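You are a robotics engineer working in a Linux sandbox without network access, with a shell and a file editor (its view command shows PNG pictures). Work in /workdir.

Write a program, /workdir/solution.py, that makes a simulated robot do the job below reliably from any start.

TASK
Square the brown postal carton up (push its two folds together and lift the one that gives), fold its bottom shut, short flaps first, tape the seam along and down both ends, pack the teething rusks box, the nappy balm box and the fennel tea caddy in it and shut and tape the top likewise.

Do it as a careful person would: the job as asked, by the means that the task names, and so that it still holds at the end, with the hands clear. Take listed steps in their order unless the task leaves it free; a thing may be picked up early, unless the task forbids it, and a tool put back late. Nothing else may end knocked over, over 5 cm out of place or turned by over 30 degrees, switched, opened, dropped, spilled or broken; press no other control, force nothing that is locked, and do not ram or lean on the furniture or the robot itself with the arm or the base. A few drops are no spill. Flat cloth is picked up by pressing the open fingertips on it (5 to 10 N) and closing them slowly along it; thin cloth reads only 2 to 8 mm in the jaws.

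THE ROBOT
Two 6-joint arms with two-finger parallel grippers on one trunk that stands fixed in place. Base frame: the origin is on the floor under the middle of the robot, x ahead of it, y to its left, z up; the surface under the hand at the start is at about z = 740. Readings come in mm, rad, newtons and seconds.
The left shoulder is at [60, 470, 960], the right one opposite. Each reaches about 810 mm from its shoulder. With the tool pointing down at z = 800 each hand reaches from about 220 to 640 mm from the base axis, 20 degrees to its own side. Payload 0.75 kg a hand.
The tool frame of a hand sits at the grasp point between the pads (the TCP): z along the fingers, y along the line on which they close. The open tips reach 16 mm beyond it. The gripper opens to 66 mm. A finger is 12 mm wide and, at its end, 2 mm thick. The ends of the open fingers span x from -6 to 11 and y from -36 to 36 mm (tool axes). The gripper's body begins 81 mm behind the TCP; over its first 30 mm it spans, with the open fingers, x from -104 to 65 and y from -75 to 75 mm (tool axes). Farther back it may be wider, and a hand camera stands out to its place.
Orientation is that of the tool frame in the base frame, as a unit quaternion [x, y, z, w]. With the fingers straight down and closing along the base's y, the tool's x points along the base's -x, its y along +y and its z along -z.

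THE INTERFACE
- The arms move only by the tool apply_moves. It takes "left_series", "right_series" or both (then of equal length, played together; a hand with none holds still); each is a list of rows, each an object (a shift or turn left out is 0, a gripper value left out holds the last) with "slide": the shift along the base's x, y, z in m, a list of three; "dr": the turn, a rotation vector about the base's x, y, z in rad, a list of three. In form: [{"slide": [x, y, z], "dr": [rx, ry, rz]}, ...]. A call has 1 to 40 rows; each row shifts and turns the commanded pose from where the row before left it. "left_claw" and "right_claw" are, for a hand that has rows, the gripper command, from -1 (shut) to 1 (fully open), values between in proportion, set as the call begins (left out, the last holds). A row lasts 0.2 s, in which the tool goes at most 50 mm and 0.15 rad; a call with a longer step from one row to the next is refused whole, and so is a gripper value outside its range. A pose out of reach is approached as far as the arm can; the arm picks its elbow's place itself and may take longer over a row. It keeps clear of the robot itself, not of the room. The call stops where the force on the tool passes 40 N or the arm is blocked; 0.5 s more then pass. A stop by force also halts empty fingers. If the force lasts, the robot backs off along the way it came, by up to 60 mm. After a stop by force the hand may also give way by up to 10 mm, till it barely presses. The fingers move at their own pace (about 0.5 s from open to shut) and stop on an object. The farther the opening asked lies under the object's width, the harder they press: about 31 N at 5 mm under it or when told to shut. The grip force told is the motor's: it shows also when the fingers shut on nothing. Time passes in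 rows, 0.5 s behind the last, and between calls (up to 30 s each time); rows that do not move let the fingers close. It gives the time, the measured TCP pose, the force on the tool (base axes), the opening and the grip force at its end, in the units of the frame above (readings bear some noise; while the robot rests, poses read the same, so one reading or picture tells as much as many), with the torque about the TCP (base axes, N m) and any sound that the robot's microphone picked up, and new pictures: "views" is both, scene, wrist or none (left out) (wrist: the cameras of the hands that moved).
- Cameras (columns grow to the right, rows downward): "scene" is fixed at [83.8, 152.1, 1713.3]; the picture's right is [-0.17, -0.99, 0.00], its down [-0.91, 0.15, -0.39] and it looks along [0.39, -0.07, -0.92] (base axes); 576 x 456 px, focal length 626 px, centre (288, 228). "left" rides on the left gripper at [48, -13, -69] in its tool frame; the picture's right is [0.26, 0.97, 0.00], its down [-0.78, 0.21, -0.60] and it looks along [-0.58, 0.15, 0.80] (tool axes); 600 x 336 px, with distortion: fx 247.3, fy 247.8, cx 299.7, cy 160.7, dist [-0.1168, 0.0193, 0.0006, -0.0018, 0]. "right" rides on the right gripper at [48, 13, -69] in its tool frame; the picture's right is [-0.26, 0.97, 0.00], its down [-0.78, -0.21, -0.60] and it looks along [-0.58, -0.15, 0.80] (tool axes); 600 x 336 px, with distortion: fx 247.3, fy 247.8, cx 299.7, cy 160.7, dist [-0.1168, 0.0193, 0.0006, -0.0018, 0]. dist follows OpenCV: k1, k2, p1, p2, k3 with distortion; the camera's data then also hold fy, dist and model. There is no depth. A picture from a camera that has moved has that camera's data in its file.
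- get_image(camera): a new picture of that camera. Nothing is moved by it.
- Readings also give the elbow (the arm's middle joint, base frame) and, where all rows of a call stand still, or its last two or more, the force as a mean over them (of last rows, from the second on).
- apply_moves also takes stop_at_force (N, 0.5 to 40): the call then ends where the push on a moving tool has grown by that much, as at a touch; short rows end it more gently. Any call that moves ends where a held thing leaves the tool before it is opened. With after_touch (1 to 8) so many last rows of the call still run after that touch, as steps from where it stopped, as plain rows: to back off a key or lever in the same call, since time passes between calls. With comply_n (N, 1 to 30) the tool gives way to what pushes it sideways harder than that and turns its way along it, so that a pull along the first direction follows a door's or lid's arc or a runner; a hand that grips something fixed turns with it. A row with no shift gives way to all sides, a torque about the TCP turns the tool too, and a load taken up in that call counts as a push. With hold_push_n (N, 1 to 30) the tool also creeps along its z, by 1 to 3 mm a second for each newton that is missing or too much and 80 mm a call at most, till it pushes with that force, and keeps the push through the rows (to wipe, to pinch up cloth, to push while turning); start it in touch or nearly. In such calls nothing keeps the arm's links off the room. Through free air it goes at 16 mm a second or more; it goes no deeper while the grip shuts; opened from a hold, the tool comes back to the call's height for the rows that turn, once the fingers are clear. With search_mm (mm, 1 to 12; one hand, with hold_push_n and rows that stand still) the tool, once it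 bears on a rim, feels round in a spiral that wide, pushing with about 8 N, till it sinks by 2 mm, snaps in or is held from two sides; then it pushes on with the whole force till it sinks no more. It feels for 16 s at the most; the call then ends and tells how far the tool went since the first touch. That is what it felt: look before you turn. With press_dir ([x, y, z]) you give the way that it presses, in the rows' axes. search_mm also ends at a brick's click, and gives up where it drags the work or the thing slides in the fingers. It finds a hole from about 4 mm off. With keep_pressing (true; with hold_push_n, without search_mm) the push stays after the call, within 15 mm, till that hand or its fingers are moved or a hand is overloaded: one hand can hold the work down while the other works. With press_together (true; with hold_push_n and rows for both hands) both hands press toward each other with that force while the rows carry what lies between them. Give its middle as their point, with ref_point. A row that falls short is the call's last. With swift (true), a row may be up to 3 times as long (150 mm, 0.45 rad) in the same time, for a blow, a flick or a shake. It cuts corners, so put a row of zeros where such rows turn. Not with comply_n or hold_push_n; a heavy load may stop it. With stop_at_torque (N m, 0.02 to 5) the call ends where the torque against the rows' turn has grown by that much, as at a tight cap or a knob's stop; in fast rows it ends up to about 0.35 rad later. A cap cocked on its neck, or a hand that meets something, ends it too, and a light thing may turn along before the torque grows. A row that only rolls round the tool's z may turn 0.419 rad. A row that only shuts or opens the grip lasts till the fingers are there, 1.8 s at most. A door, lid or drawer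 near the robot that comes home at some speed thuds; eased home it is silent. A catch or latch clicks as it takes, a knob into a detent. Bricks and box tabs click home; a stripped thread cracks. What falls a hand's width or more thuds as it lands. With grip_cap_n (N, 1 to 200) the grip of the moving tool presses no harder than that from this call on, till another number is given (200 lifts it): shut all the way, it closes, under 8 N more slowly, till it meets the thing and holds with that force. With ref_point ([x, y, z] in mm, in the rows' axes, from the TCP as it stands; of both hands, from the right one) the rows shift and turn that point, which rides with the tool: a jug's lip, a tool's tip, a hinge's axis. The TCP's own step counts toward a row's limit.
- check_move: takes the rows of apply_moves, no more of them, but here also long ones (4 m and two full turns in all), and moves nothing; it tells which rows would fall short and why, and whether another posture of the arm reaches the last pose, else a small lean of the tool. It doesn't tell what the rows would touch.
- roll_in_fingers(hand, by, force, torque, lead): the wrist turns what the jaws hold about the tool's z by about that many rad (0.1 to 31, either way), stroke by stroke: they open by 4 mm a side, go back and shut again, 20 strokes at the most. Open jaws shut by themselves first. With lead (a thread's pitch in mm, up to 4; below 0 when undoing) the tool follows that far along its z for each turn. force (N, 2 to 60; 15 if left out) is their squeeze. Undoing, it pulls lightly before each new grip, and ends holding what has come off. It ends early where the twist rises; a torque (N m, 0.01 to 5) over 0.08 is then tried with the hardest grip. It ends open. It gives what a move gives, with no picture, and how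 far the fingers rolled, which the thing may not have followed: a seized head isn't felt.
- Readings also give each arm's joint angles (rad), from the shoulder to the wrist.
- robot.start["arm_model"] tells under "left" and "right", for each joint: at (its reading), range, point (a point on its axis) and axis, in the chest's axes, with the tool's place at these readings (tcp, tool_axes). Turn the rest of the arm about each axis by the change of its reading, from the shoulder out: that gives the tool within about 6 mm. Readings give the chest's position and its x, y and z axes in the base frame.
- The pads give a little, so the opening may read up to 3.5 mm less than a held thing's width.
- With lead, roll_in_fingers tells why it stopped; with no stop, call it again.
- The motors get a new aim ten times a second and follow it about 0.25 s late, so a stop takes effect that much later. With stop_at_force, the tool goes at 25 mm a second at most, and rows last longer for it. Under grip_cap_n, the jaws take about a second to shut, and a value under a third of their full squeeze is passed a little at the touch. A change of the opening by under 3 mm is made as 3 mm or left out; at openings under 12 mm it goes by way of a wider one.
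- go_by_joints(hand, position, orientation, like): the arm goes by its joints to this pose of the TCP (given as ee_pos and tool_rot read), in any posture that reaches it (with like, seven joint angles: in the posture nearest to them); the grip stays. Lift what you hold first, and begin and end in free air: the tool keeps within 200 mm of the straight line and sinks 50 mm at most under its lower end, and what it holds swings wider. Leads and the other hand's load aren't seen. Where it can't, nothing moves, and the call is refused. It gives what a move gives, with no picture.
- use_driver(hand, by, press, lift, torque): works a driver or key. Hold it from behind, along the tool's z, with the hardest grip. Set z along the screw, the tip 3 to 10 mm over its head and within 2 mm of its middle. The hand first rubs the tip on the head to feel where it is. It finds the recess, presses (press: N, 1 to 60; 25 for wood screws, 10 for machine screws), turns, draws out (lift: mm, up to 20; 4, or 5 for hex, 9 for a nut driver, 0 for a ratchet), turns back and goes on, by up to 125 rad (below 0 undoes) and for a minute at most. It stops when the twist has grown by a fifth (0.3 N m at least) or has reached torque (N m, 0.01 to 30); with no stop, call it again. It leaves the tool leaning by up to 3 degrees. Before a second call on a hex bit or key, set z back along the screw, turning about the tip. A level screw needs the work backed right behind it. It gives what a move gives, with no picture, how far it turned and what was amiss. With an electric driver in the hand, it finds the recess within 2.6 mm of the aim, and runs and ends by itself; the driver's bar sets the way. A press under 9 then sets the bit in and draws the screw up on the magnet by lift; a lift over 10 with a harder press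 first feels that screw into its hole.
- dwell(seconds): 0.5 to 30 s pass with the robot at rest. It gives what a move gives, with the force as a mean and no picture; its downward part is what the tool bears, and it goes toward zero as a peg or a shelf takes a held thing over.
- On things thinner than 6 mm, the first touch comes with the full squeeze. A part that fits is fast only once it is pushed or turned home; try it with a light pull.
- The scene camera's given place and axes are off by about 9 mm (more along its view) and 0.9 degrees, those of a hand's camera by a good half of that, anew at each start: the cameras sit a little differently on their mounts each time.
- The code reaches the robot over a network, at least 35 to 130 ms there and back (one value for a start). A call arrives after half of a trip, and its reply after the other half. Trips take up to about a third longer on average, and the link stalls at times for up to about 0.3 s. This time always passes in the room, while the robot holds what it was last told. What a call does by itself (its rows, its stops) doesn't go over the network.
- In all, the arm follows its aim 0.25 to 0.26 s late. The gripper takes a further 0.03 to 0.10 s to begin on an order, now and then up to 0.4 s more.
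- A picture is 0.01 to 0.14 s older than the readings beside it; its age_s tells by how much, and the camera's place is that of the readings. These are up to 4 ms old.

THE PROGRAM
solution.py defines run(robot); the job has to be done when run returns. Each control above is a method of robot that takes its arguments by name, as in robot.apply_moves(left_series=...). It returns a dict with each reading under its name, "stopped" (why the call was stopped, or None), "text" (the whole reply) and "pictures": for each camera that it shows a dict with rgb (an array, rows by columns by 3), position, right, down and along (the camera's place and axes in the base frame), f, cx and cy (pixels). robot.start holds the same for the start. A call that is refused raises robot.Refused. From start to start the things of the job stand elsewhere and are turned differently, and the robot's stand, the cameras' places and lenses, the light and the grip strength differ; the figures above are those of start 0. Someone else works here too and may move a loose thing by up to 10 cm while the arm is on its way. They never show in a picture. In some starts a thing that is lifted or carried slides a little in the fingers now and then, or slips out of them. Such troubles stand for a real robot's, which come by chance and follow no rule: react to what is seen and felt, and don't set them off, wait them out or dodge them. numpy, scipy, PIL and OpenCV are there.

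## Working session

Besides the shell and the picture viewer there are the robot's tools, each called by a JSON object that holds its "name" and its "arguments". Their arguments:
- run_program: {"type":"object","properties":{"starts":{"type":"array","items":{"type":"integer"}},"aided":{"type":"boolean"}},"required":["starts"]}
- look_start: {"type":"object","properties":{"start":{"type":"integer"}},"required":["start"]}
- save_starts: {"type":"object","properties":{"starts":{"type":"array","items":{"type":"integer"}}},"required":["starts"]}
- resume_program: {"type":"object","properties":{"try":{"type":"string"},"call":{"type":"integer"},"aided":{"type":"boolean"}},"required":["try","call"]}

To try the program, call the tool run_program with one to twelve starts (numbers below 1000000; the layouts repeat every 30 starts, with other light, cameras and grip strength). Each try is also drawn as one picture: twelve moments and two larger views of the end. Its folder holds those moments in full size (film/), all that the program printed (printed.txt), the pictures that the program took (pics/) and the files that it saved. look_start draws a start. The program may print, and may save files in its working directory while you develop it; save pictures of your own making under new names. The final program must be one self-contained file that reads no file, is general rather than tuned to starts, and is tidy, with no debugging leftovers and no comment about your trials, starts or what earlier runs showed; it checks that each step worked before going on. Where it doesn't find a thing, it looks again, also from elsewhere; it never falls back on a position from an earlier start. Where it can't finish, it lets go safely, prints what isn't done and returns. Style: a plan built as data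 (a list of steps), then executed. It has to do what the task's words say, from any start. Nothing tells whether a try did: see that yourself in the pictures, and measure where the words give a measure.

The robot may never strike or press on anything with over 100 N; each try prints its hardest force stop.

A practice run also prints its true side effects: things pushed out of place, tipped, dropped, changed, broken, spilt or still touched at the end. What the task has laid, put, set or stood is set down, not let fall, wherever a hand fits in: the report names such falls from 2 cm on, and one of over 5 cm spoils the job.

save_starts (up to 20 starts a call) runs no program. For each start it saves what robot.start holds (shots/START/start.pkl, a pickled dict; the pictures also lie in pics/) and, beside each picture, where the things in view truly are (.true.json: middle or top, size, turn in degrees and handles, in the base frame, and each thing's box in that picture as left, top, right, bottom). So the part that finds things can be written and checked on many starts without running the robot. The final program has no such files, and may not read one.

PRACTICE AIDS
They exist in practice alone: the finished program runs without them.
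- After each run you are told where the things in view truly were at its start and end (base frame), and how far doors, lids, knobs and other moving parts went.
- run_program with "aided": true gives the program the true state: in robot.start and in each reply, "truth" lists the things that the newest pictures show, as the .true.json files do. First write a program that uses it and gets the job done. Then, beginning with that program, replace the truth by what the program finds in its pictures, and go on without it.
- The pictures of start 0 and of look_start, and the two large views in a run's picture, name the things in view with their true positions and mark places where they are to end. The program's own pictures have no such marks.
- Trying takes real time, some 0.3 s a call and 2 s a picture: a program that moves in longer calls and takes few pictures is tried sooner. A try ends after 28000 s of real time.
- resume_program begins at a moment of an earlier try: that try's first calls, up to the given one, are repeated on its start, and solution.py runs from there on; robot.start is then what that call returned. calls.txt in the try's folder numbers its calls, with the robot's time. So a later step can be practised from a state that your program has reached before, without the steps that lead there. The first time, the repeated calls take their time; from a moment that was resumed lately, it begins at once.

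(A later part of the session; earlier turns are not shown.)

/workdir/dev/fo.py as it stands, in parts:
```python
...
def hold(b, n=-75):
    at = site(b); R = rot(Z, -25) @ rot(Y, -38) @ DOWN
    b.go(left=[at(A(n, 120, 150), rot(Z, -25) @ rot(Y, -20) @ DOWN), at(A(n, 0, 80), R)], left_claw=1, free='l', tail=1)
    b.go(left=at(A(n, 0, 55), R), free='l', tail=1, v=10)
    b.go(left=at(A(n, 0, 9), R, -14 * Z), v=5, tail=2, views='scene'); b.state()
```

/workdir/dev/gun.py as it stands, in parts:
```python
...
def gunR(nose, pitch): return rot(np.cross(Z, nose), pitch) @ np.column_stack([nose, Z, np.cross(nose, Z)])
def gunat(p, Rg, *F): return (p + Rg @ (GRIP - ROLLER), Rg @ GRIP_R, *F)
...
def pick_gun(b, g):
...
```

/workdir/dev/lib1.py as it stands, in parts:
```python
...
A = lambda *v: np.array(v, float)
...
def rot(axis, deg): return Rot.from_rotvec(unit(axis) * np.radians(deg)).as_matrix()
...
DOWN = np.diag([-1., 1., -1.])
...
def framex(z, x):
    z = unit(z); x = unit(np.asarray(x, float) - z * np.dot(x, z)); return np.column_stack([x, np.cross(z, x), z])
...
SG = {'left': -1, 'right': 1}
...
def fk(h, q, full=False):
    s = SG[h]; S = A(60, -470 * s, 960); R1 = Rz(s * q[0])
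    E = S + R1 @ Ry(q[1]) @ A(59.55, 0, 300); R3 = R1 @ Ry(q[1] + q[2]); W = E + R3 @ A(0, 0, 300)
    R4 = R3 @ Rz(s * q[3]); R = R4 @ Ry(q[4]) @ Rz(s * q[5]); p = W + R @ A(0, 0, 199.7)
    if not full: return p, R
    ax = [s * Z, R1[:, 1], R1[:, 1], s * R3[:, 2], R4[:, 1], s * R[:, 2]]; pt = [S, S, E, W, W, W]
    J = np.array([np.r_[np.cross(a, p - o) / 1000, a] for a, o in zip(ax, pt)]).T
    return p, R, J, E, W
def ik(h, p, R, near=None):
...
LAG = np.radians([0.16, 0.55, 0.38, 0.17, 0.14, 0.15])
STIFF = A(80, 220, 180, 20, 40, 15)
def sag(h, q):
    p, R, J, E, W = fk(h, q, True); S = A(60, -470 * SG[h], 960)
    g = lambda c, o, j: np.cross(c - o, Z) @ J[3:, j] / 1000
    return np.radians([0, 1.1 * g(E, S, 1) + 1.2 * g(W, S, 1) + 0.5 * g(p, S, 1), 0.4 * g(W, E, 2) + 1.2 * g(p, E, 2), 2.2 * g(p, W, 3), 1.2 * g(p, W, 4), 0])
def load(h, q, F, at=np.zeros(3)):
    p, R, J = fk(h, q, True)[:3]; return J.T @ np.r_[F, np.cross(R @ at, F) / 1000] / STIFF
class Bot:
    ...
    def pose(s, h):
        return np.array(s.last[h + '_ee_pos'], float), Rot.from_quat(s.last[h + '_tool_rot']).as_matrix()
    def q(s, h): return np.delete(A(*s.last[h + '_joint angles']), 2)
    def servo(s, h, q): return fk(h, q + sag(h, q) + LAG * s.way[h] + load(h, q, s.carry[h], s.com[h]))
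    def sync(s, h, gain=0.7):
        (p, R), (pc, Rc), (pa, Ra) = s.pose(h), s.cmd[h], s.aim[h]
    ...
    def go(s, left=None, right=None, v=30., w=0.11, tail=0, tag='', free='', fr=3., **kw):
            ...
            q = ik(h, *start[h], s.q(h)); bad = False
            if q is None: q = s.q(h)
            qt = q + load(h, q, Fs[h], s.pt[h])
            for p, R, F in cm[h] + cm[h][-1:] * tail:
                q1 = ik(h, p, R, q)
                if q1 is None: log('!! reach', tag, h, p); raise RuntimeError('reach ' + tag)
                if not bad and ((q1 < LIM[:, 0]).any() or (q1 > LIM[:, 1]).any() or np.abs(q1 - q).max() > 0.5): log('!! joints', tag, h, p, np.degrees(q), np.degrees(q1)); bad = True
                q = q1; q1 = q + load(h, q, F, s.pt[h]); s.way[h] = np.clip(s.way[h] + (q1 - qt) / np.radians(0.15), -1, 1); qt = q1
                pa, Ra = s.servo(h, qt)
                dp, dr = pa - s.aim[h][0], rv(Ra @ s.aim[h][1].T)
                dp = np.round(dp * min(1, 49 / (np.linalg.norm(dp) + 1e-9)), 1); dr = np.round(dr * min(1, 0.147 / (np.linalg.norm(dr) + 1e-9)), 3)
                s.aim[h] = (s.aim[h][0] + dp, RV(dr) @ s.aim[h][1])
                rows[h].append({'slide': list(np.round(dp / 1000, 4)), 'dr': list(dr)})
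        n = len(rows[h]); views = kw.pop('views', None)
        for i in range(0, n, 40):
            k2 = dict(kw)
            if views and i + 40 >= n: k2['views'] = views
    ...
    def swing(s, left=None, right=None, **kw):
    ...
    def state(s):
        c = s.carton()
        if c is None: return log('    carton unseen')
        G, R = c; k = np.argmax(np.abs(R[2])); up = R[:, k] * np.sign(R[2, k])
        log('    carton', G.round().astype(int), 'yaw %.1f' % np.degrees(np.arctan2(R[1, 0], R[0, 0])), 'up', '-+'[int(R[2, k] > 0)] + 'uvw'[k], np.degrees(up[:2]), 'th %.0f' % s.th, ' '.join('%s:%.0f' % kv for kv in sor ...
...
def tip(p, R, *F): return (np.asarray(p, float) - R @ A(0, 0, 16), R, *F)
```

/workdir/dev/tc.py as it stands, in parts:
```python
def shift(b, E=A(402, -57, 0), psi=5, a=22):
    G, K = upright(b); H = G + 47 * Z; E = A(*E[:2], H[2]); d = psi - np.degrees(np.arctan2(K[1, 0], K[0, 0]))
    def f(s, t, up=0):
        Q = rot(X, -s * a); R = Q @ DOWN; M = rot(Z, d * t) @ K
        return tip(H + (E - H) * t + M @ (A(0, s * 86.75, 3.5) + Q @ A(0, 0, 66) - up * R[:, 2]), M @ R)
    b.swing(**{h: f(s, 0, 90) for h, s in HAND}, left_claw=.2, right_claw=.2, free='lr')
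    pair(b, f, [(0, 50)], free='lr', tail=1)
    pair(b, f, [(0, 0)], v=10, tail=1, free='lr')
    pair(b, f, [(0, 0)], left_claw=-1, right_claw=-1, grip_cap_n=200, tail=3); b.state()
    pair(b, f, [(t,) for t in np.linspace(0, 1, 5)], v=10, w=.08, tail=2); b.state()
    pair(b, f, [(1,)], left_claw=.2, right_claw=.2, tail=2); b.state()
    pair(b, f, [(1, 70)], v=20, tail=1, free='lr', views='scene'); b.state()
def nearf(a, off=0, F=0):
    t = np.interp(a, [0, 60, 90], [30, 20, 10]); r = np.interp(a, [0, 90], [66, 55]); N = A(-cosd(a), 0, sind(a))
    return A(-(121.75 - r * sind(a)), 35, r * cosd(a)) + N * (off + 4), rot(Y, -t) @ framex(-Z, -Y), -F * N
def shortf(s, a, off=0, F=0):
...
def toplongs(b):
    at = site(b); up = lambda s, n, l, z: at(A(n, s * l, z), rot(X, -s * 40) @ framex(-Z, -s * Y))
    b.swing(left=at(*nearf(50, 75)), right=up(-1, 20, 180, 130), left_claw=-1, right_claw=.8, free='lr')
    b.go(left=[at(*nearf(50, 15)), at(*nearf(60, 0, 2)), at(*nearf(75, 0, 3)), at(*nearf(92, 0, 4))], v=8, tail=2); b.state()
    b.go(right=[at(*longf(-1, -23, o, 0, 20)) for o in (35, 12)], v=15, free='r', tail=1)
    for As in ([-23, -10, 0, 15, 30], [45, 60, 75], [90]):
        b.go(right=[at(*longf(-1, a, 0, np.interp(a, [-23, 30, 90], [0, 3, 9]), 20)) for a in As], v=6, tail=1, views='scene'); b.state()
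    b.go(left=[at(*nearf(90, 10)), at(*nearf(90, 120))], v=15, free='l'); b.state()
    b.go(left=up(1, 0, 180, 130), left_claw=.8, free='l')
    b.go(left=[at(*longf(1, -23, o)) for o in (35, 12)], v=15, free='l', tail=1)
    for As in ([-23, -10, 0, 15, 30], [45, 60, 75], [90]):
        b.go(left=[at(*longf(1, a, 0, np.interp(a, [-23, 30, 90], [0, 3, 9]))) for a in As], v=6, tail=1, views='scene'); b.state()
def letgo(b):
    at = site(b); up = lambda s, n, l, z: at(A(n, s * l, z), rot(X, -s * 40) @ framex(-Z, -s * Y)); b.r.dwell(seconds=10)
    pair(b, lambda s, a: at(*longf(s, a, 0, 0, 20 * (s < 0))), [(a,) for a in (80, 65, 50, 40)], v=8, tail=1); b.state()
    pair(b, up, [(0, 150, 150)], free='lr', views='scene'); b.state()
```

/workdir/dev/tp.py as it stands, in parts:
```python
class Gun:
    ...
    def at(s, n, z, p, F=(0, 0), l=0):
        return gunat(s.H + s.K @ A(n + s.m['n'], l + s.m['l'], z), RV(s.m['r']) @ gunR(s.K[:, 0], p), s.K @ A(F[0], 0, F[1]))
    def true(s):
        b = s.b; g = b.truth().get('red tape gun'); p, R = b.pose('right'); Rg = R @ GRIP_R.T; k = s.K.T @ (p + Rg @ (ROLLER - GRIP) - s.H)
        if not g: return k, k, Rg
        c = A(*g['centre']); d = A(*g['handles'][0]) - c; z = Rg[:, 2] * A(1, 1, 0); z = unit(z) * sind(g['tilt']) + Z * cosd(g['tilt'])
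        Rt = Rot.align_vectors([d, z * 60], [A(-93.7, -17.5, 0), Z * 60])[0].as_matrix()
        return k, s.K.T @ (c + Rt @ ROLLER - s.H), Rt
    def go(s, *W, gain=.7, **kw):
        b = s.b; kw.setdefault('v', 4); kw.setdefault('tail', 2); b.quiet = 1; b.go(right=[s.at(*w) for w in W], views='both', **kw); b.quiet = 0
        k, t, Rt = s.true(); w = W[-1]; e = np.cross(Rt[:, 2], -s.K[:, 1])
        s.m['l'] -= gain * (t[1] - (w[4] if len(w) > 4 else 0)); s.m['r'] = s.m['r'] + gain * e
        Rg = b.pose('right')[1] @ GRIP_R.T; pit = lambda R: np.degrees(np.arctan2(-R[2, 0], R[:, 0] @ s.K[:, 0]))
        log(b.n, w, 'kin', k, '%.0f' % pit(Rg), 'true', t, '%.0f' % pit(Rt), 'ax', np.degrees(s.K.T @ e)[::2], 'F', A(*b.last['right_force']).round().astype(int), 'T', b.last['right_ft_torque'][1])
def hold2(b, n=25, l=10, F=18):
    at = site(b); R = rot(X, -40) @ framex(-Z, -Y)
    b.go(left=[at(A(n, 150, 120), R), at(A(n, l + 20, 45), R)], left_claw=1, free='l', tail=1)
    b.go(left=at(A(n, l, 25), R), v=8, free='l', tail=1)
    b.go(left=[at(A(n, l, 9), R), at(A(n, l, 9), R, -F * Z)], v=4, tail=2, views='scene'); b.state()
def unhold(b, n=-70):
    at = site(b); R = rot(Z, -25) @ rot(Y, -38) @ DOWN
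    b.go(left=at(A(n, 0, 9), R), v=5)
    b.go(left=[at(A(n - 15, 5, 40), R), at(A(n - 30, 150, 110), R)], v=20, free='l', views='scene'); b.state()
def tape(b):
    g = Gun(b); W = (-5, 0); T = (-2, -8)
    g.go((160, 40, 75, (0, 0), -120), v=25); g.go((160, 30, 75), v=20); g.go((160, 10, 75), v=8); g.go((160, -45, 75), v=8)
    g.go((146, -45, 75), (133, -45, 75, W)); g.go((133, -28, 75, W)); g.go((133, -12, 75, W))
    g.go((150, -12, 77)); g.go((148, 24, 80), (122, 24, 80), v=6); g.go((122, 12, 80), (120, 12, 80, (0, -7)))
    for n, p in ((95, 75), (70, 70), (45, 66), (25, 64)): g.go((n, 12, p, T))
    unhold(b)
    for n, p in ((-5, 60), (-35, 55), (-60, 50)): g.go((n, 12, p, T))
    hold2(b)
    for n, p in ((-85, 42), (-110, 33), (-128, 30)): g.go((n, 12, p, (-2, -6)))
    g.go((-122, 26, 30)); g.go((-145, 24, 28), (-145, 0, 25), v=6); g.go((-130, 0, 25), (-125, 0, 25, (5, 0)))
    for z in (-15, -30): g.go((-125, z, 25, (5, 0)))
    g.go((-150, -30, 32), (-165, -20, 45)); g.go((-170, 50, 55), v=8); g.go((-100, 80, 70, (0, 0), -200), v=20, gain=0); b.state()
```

View /workdir/pics/a.png

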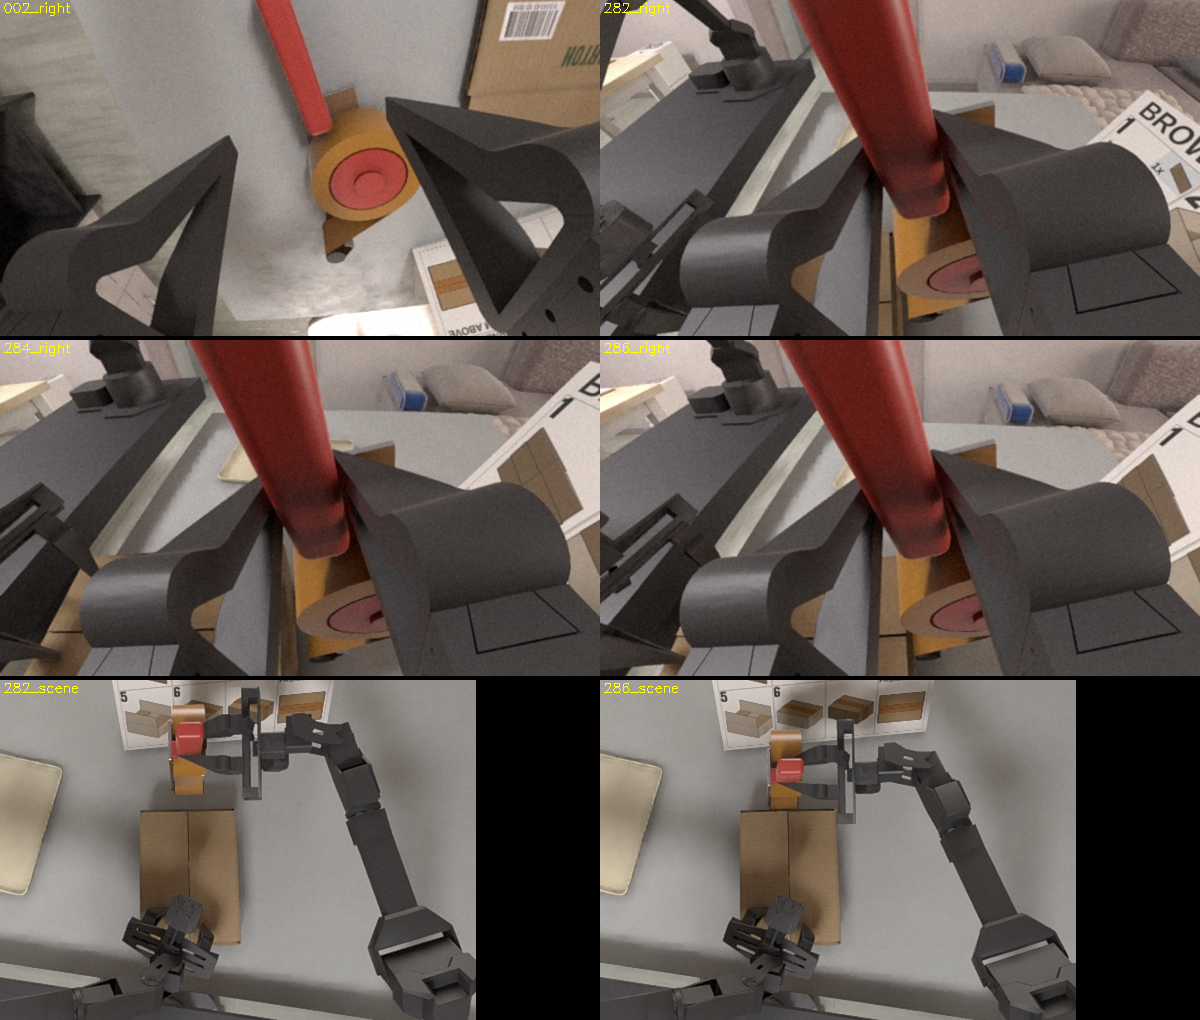

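```bash
cd /workdir; cat > /tmp/c.py <<'EOF'
import sys,glob
for f in 'lib1.py gun.py'.split(): exec(open('/workdir/dev/'+f).read())
out=[]
for n in (0,3,5,7):
    st=pickle.load(open('/workdir/shots/%d/start.pkl'%n,'rb')); P=st['pictures']['scene']
    T=json.load(open(glob.glob('/workdir/shots/%d/pics/*scene.true.json'%n)[0])); T=T if isinstance(T,list) else T.get('things',T)
    g=[t for t in T if 'gun' in t['name']][0]; Rg=rot(Z,g['yaw']); c=A(*g['centre'])
    xs,ys=np.meshgrid(np.arange(-180,200,.66),np.arange(110,-110,-.66)); W=c+np.stack([xs,ys,0*xs+20],-1)@Rg.T-P['position']
    u=P['cx']+P['f']*(W@P['right'])/(W@P['along']); v=P['cy']+P['f']*(W@P['down'])/(W@P['along'])
    out.append(cv2.remap(P['rgb'][...,::-1].copy(),u.astype('f4'),v.astype('f4'),cv2.INTER_CUBIC))
cv2.imwrite('/workdir/pics/a.png',np.vstack([np.hstack(out[:2]),np.hstack(out[2:])]))
EOF
python3 /tmp/c.py; ls runs/04[3-9]*/film runs/05[1-3]*/film | head -5; ls runs/0[23]*/pics/*_left.png runs/04*/pics/*_left.png | wc -l
```

```text
runs/043_start5/film:
00_193s.png
01_204s.png
02_240s.png
03_255s.png
24Traceback (most recent call last):
  File "/tmp/c.py", line 7, in <module>
    g=[t for t in T if 'gun' in t['name']][0]; Rg=rot(Z,g['yaw']); c=A(*g['centre'])
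      ~~~~~~~~~~~~~~~~~~~~~~~~~~~~~~~~~~~~^^^
IndexError: list index out of range
```

View /workdir/pics/a.png

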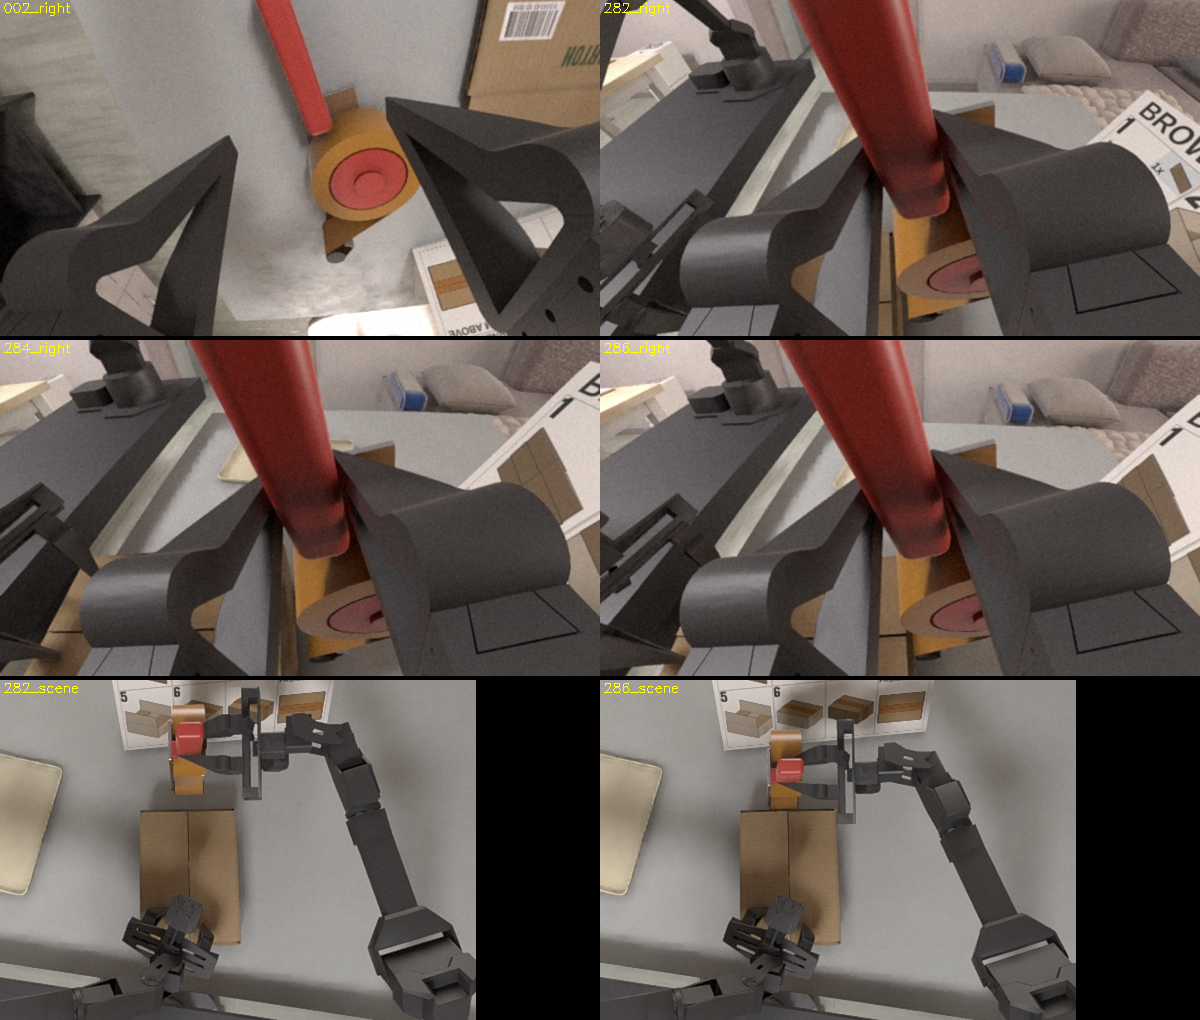

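```bash
cd /workdir; cat runs/026_start5/pics/002_right.json; echo; ls runs/02[5-9]*/pics/*right.png runs/030*/pics/*right.png | tr '\n' ' '; cat > /tmp/c.py <<'EOF'
import sys,glob
for f in 'lib1.py gun.py'.split(): exec(open('/workdir/dev/'+f).read())
out=[]
for n in range(20):
    st=pickle.load(open('/workdir/shots/%d/start.pkl'%n,'rb')); P=st['pictures']['scene']
    T=json.load(open(glob.glob('/workdir/shots/%d/pics/*scene.true.json'%n)[0])); T=T if isinstance(T,list) else T.get('things',T)
    g=[t for t in T if 'gun' in t['name']]
    if not g: continue
    g=g[0]; Rg=rot(Z,g['yaw']); c=A(*g['centre'])
    xs,ys=np.meshgrid(np.arange(-180,200,1),np.arange(110,-110,-1)); W=c+np.stack([xs,ys,0*xs+20],-1)@Rg.T-P['position']
    u=P['cx']+P['f']*(W@P['right'])/(W@P['along']); v=P['cy']+P['f']*(W@P['down'])/(W@P['along'])
    out.append(cv2.remap(P['rgb'][...,::-1].copy(),u.astype('f4'),v.astype('f4'),cv2.INTER_CUBIC))
out+=[0*out[0]]*(-len(out)%3)
cv2.imwrite('/workdir/pics/a.png',np.vstack([np.hstack(out[i:i+3]) for i in range(0,len(out),3)]))
EOF
python3 /tmp/c.py
```

```text
{"position": [415.0, -453.2, 962.2], "right": [-0.0066, 1.0, 0.0038], "down": [0.8034, 0.0029, 0.5954], "along": [0.5953, 0.0069, -0.8034], "f": 247.3, "cx": 299.7, "cy": 160.7, "fy": 247.8, "dist": [-0.1168, 0.0193, 0.0006, -0.0018, 0], "model": "radial", "age_s": 0.076}
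runs/026_start5/pics/000_right.png runs/026_start5/pics/002_right.png runs/026_start5/pics/007_right.png runs/026_start5/pics/008_right.png runs/027_start5/pics/000_right.png runs/028_start5/pics/000_right.png runs/028_start5/pics/011_right.png runs/028_start5/pics/017_right.png runs/028_start5/pics/018_right.png runs/028_start5/pics/019_right.png runs/028_start5/pics/020_right.png runs/028_start5/pics/021_right.png runs/028_start5/pics/022_right.png runs/029_start5/pics/020_right.png runs/029_start5/pics/021_right.png runs/029_start5/pics/026_right.png runs/029_start5/pics/027_right.png runs/029_start5/pics/032_right.png runs/029_start5/pics/033_right.png runs/029_start5/pics/038_right.png runs/029_start5/pics/039_right.png ls: cannot access 'runs/030*/pics/*right.png': No such file or directory
```

View /workdir/pics/a.png

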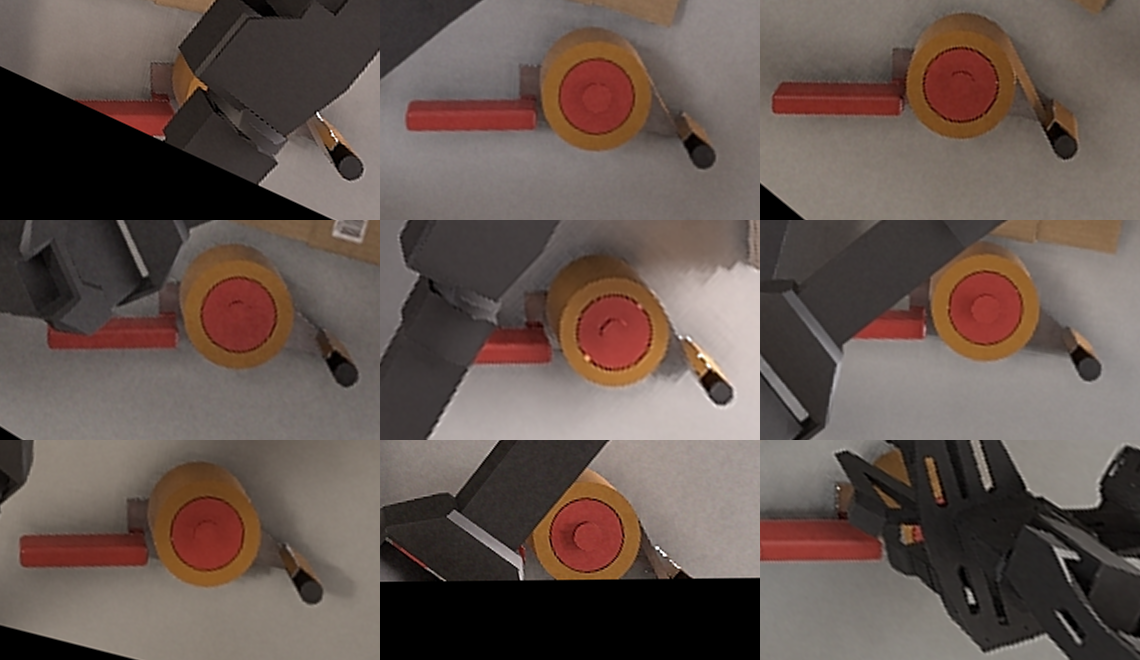

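```bash
cd /workdir/dev; cat > /tmp/c.py <<'EOF'
for f in 'lib1.py geo.py gun.py'.split(): exec(open('/workdir/dev/'+f).read())
D=lambda h,w: np.linalg.norm(w[0]-w[1]@A(0,0,199.7)-A(60,-470*SG[h],960))
for z0 in (929,844):
 for x,y,psi in ((415,-50,6),(425,-50,4),(425,-40,6),(415,-40,8),(405,-40,10),(435,-50,3)):
  H=A(x,y,z0);K=rot(Z,psi); o=[]
  for n,z,p in ((160,30,55),(160,30,50),(-148,12,26),(-145,0,26),(-125,0,26),(-125,-30,26),(-165,40,45)):
    w=gunat(H+K@A(n,0,z),gunR(K[:,0],p)); q=ik('right',*w,np.radians(A(0,0,0,120,60,0))); o.append('%d'%D('right',w) if n>0 else '%d/%d'%tuple(np.degrees(q[[3,4]])))
  print(z0,x,y,psi,o,'hold',int(D('left',tip(H+K@A(-70,0,55),K@rot(Z,-25)@rot(Y,-38)@DOWN))))
EOF
python3 /tmp/c.py
```

```text
929 415 -50 6 ['530', '512', '167/35', '167/38', '159/39', '162/47', '119/21'] hold 545
929 425 -50 4 ['532', '513', '171/35', '170/38', '162/39', '165/47', '124/19'] hold 542
929 425 -40 6 ['543', '524', '164/35', '164/39', '156/40', '159/48', '118/23'] hold 539
929 415 -40 8 ['541', '523', '160/36', '160/39', '152/41', '156/48', '114/24'] hold 542
929 405 -40 10 ['540', '521', '156/36', '156/39', '149/41', '153/49', '110/27'] hold 545
929 435 -50 3 ['537', '518', '170/35', '170/38', '162/39', '164/47', '125/20'] hold 543
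844 415 -50 6 ['504', '486', '171/60', '171/63', '165/63', '166/71', '147/36'] hold 521
844 425 -50 4 ['505', '487', '174/59', '173/62', '167/62', '168/70', '151/35'] hold 518
844 425 -40 6 ['517', '499', '169/59', '168/62', '163/62', '164/70', '145/37'] hold 515
844 415 -40 8 ['515', '497', '166/60', '166/63', '160/63', '161/71', '141/38'] hold 518
844 405 -40 10 ['514', '495', '164/61', '163/64', '157/64', '159/73', '137/39'] hold 521
844 435 -50 3 ['511', '493', '173/58', '173/61', '167/61', '168/69', '151/35'] hold 519
```

```bash
cd /workdir/dev
python3 - <<'EOF'
s=open('lib1.py').read()
s=s.replace("STIFF = A(80, 220, 180, 20, 40, 15)","STIFF = A(80, 220, 180, 25, 40, 15)\nLAG0 = np.radians([.13, .25, .23, .2, .15, .17]); LAG1 = A(0, .5, .3, 0, 0, .2)")
s=s.replace("""    def servo(s, h, q): return fk(h, q + sag(h, q) + LAG * s.way[h] + load(h, q, s.carry[h], s.com[h]))
    def sync(s, h, gain=0.7):""","""    def servo(s, h, q, push=0):
        give = sag(h, q) + load(h, q, s.carry[h], s.com[h]) + push
        return fk(h, q + give + (LAG0 + LAG1 * np.abs(give)) * s.way[h])
    def nudge(s, h, d, gain=.7):
        s.aim[h] = (s.aim[h][0] + gain * d * (d @ (s.pose(h)[0] - s.cmd[h][0])), s.aim[h][1])
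    def sync(s, h, gain=0.7):""")
s=s.replace("pa, Ra = s.servo(h, qt)","pa, Ra = s.servo(h, q, qt - q)")
open('lib1.py','w').write(s)
s=open('tc.py').read()
s=s.replace("rot(Y, -t) @ framex(-Z, -Y), -F * N","rot(Y, -t) @ rot(Z, -15) @ framex(-Z, -Y), -F * N")
s=s.replace("at(*nearf(90, 120))]","at(nearf(90, 115)[0], nearf(40)[1])]")
s=s.replace("E=A(402, -57, 0), psi=5","E=A(412, -42, 0), psi=12")
open('tc.py','w').write(s)
s=open('tp.py').read()
i=s.index('def tape(b)')
s=s[:i]+'''def tape(b):
    g = Gun(b); W = (-5, 0); T = (-2, -8)
    g.go((165, 50, 55, (0, 0), -120), v=25); g.go((165, 40, 55), v=20); g.go((165, 15, 55), v=8); g.go((165, -40, 55), v=8)
    g.go((146, -40, 55), (130, -40, 55, W)); g.go((130, -28, 55, W)); g.go((130, -14, 55, W)); g.go((130, 0, 55, W), (130, 10, 55, W))
    g.go((105, 12, 55, (-2, -2)), (100, 12, 55, T))
    for n, p in ((75, 55), (50, 55), (25, 55)): g.go((n, 12, p, T))
    unhold(b)
    for n, p in ((-5, 52), (-35, 48), (-60, 45)): g.go((n, 12, p, T))
    hold2(b)
    for n, p in ((-85, 38), (-110, 32), (-128, 28)): g.go((n, 12, p, (-2, -6)))
    g.go((-140, 14, 28, (0, -3)), (-148, 12, 26)); g.go((-145, 0, 26)); g.go((-130, 0, 26), (-125, 0, 26, (5, 0)))
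    for z in (-15, -30): g.go((-125, z, 26, (5, 0)))
    g.go((-150, -30, 32), (-165, -20, 40)); g.go((-170, 50, 45), v=8); g.go((-100, 80, 60, (0, 0), -200), v=20, gain=0); b.state()
'''
s=s.replace("""        k, t, Rt = s.true(); w = W[-1];""","""        if b.last['stopped']: raise RuntimeError('stop')
        if len(W[-1]) < 4 or W[-1][3][1] == 0: b.nudge('right', Z, .5)
        k, t, Rt = s.true(); w = W[-1];""")
open('tp.py','w').write(s)
EOF
cat > m.py <<'EOF'
def run(robot):
    b = Bot(robot); b.mem.pop('gun', None)
    shift(b); toplongs(b)
    letgo(b); hold(b, -70); g = dict(centre=[548, -419, 769], yaw=9)
    b.swing(right=(A(420, -400, 980), DOWN)); pick_gun(b, g); tape(b)
EOF
./R 059 195 | wc -l
```

```text
16
```

{"name": "resume_program", "arguments": {"try": "059_start5", "call": 195, "aided": true}}

```text
start 5: the program ran to its end; ended at 799 s after 64 calls; force stops 0; side effects: parcel front top is still touched; parcel gun is still touched; picture: runs/062_start5/film.png
truly, at the start (base frame, mm): brown postal carton middle [446.0, 0.0, 742.0], turned -89.0 degrees; teething rusks box middle [556.0, 310.0, 779.0], turned -95.0 degrees; brown postal carton inside top [401.0, -1.0, 828.0], turned -89.0 degrees; nappy balm box middle [382.0, 325.0, 761.0], turned -91.0 degrees; fennel tea caddy middle [469.0, 317.0, 780.0], turned -95.0 degrees; brown postal carton front bottom flap middle [352.0, -2.0, 742.0], turned to 0.0 degrees (shut 90.0, open 0.0); brown postal carton left bottom flap middle [355.0, 33.0, 749.0], turned to 0.0 degrees (shut 90.0, open 0.0); brown postal carton back bottom flap middle [356.0, -172.0, 752.0], turned to 0.0 degrees (shut 90.0, open 0.0); brown postal carton left wall middle [445.0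, 35.0, 749.0], turned to 2.0 degrees (shut 90.0, open 0.0); brown postal carton back wall middle [450.0, -170.0, 752.0], turned to 178.0 degrees (shut 90.0, open 0.0); brown postal carton left top flap middle [535.0, 38.0, 749.0], turned to 0.0 degrees (shut 90.0, open 0.0); brown postal carton front top flap middle [540.0, 3.0, 742.0], turned to 0.0 degrees (shut 90.0, open 0.0); brown postal carton back top flap middle [544.0, -167.0, 752.0], turned to 0.0 degrees (shut 90.0, open 0.0); cream goods tray middle [471.0, 317.0, 747.0], turned -95.0 degrees
truly, at the end (base frame, mm): brown postal carton middle [394.0, 46.0, 792.0], turned 10.0 degrees; nappy balm box middle [402.0, -43.0, 764.0], turned 13.0 degrees; fennel tea caddy middle [393.0, 4.0, 779.0], turned -85.0 degrees; brown postal carton front top flap middle [402.0, 4.0, 843.0], turned to 90.4 degrees (shut 90.0, open 0.0); brown postal carton right top flap middle [487.0, -25.0, 834.0], turned to 96.3 degrees (shut 90.0, open 0.0); brown postal carton back top flap middle [418.0, -82.0, 843.0], turned to 90.1 degrees (shut 90.0, open 0.0); red tape gun middle [318.0, -254.0, 1068.0], turned 11.0 degrees; brown postal carton left top flap middle [332.0, -53.0, 839.0], turned to 90.1 degrees (shut 90.0, open 0.0); brown postal carton front bottom flap middle [402.0, 4.0, 742.0], turned to 90.1 degrees (shut 90.0, open 0.0); brown postal carton right bottom flap middle [487.0, -25.0, 745.0], turned to 89.8 degrees (shut 90.0, open 0.0); brown postal carton back wall middle [425.0, -125.0, 792.0], turned to 90.0 degrees (shut 90.0, open 0.0); brown postal carton back bottom flap middle [418.0, -82.0, 742.0], turned to 90.1 degrees (shut 90.0, open 0.0); brown postal carton left wall middle [290.0, -61.0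, 792.0], turned to 90.0 degrees (shut 90.0, open 0.0); cream goods tray middle [471.0, 317.0, 747.0], turned -95.0 degrees; postal carton leaflet middle [802.0, -68.0, 873.0], turned -76.0 degrees
truly, parts that move: brown postal carton front bottom flap turns from 90 (shut) to 0 (open) degrees: 0 at the start, 0 to 90.1 on the way, 90.1 at the end; brown postal carton left bottom flap turns from 90 (shut) to 0 (open) degrees: 0 at the start, 0 to 89.8 on the way, 89.8 at the end; brown postal carton back bottom flap turns from 90 (shut) to 0 (open) degrees: 0 at the start, 0 to 90.1 on the way, 90.1 at the end; brown postal carton left wall turns from 90 (shut) to 0 (open) degrees: 2 at the start, 2 to 90.2 on the way, 90 at the end; brown postal carton back wall turns from 90 (shut) to 0 (open) degrees: 178 at the start, 89.8 to 178 on the way, 90 at the end; brown postal carton left top flap turns from 90 (shut) to 0 (open) degrees: 0 at the start, 0 to 93.5 on the way, 90.1 at the end; brown postal carton front top flap turns from 90 (shut) to 0 (open) degrees: 0 at the start, -24.2 to 90.4 on the way, 90.4 at the end; brown postal carton back top flap turns from 90 (shut) to 0 (open) degrees: 0 at the start, -23.9 to 90.5 on the way, 90.1 at the end
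```

```bash
cd /workdir; dev/L 50 | cut -c1-170 | head -90; grep '!!' runs/062*/log.txt
```

```text
25 r [420 -399 979] e [0.1 1.3 -1.2] 0.2 F [10 2 0]
26 r [506 -443 900] e [-1.6 0.5 -0.5] 0.3 F [-9 -2 0]
27 r [507 -443 814] e [0. 0.5 -1.6] 0.5 F [1 0 3]
28 r [506 -444 771] e [-0.8 -0.4 0.4] 0.3 F [2 0 4]
29 r [506 -443 771] e [-1. 0.2 -0.2] 0.3 F [0 0 5]
30 r [493 -408 850] e [-2.6 0.2 -3.1] 0.8 F [-11 2 -1]
gun [3.9 -0.7 3.8] h [3. 6.1 3.3] -10.0 33 [732.0, 949.0] w 21.7 []
31 r [518 -420 932] e [-1.9 -1.2 -4.7] 1.9 F [-14 2 -4]
gun [0.1 1.4 5.2] h [0.3 6.9 6. ] -14.0 63 [751.0, 1070.0] w 21.7 []
32 r [556 -472 1024] e [-0.9 -0.3 -5.1] 1.8 F [-12 5 -4]
gun [-2.6 0.3 4.7] h [-3.6 5. 6.2] 12.0 91 [826.0, 1155.0] w 21.7 []
33 (165, 50, 55, (0, 0), -120) kin [163.2 -115.4 51.4] 56 true [156. -117.3 52.5] 60 ax [-2.1 -0.2] F [-11 -4 -4] T 0.24
34 (165, 40, 55) kin [161.9 2.2 41.1] 56 true [153.4 -2.7 41.1] 60 ax [0.2 0.4] F [-13 -7 -5] T 0.29
35 (165, 15, 55) kin [163.1 2.4 12.7] 56 true [155.8 -1.2 13.1] 60 ax [-0.1 0.1] F [1 -1 0] T 0.19
36 (165, -40, 55) kin [161.6 2.6 -43. ] 56 true [154.6 0.4 -42. ] 61 ax [-0.7 0.4] F [-1 -1 0] T 0.14
37 (130, -40, 55, (-5, 0)) kin [135. -1.1 -34.9] 55 true [141.9 -3.1 -29.9] 55 ax [-1.1 0.4] F [18 9 -9] T -0.72
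38 (130, -28, 55, (-5, 0)) kin [131.3 2.4 -27.8] 55 true [139. 0.6 -21.9] 55 ax [0.3 -0.5] F [7 1 -10] T -0.6
>> heard rip
39 (130, -14, 55, (-5, 0)) kin [129.6 5.2 -16.6] 55 true [136.2 1.9 -11.9] 55 ax [0.4 -0.8] F [10 4 -11] T -0.53
>> heard rip
40 (130, 10, 55, (-5, 0)) kin [108.4 17.9 10.2] 58 true [104.1 14.1 11.5] 62 ax [-0.5 -1.3] F [3 2 -7] T 0.05
>> heard rip
41 (100, 12, 55, (-2, -8)) kin [93.8 -1.8 8.7] 55 true [90.7 -4.7 9.9] 59 ax [1.3 0.3] F [6 3 8] T -0.61
>> heard rip
42 (75, 12, 55, (-2, -8)) kin [77. -5.2 7.5] 54 true [77.3 -7.3 9.4] 56 ax [0.7 1.1] F [8 4 5] T -0.74
>> heard rip
43 (50, 12, 55, (-2, -8)) kin [52.1 -1.1 6.6] 54 true [53.5 -4.4 9.4] 56 ax [0.7 0.3] F [9 4 4] T -0.73
>> heard rip
44 (25, 12, 55, (-2, -8)) kin [31.6 -0.7 6.3] 54 true [35. -5.9 9.7] 56 ax [0.5 0.7] F [12 7 4] T -0.55
45 l [328 -47 866] e [-3.5 2.1 4.6] 1.9 F [-6 15 -3]
46 l [273 91 960] e [-2.7 -2.1 -2. ] 0.7 F [3 -9 -2]
carton [410 -40 792] yaw 10.3 up +v [-0.1 -0. ] th 90 bb:90 bt:90 fb:90 ft:90 lt:90 rb:90 rt:96
>> heard rip
47 (-5, 12, 52, (-2, -8)) kin [-6.2 7.3 5.3] 51 true [0.5 1.7 10.3] 52 ax [0.6 -0.5] F [5 4 3] T -0.65
>> heard rip, rip
48 (-35, 12, 48, (-2, -8)) kin [-36.3 6. 4.4] 47 true [-27.1 -2.2 10.5] 48 ax [1. 0.2] F [7 5 3] T -0.72
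>> heard rip
49 (-60, 12, 45, (-2, -8)) kin [-60.2 6.1 3.7] 44 true [-48.5 -2.5 10.2] 44 ax [0.8 0.3] F [6 5 3] T -0.8
50 l [428 6 896] e [0.8 1.7 -0.7] 0.6 F [-8 8 2]
51 l [433 -14 877] e [1.6 1.8 0.6] 0.3 F [-8 9 2]
52 l [431 -14 861] e [0.1 0.9 0.7] 1.1 F [11 -12 27]
carton [410 -40 792] yaw 10.3 up +v [-0.1 0. ] th 90 bb:90 bt:90 fb:90 ft:90 lt:90 rb:90 rt:96
>> heard rip
53 (-85, 12, 38, (-2, -6)) kin [-89.3 8.8 3. ] 38 true [-77.5 -1.1 9.8] 38 ax [-0.2 0.5] F [4 5 -2] T -0.46
>> heard rip
54 (-110, 12, 32, (-2, -6)) kin [-114. 9.8 2.2] 32 true [-98.7 -2.5 11.1] 31 ax [-0.1 0.7] F [4 4 -3] T -0.47
>> heard rip
55 (-128, 12, 28, (-2, -6)) kin [-137. 12.7 1.1] 29 true [-122.5 0.9 8.3] 28 ax [-0.2 0.2] F [0 0 5] T -0.33
56 (-148, 12, 26) kin [-149.2 13. 7.5] 27 true [-145.9 0.7 -0.1] 32 ax [-1.9 1.2] F [1 2 3] T 0.3
57 (-145, 0, 26) kin [-146.9 15.2 -0.5] 27 true [-144.4 3. -9.1] 32 ax [-0.9 0.1] F [-2 -6 -1] T 0.36
>> heard rip
58 (-125, 0, 26, (5, 0)) kin [-124.4 10.7 -4.1] 28 true [-137.6 -1.5 -28.2] 40 ax [-0.4 1.3] F [-6 -5 -1] T 0.87
>> heard rip
59 (-125, -15, 26, (5, 0)) kin [-124.7 12.5 -19.6] 28 true [-136.3 1.2 -42. ] 40 ax [-0.6 0.2] F [-8 -6 2] T 0.97
>> heard snap, rip
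60 (-125, -30, 26, (5, 0)) kin [-123.8 11.1 -35.2] 28 true [-137.1 -2.1 -59.6] 41 ax [-0.2 1. ] F [-6 -5 4] T 0.92
61 (-165, -20, 40) kin [-166.8 15. -22.1] 41 true [-188.1 4.8 -40.3] 53 ax [0.6 -2.4] F [-1 0 -14] T 0.31
>> heard snap
62 (-170, 50, 45) kin [-172.3 11.6 49.2] 46 true [-200.9 1.6 33. ] 59 ax [0.6 -1.6] F [0 2 -12] T 0.31
63 (-100, 80, 60, (0, 0), -200) kin [-101. -189.6 77.1] 61 true [-132.6 -194.8 72. ] 72 ax [-0.1 -0.6] F [-8 1 -7] T 0.11
carton [410 -39 792] yaw 10.4 up +v [-0.1 -0. ] th 90 bb:90 bt:90 fb:90 ft:90 lt:90 rb:90 rt:96
```

```bash
cd /workdir; dev/S scene 24 6 0.85 190,110,430,410; ls runs/062*/film
```

```text
00_615s.png
01_654s.png
02_669s.png
03_720s.png
04_727s.png
05_736s.png
06_743s.png
07_757s.png
08_773s.png
09_783s.png
10_789s.png
11_799s.png
```

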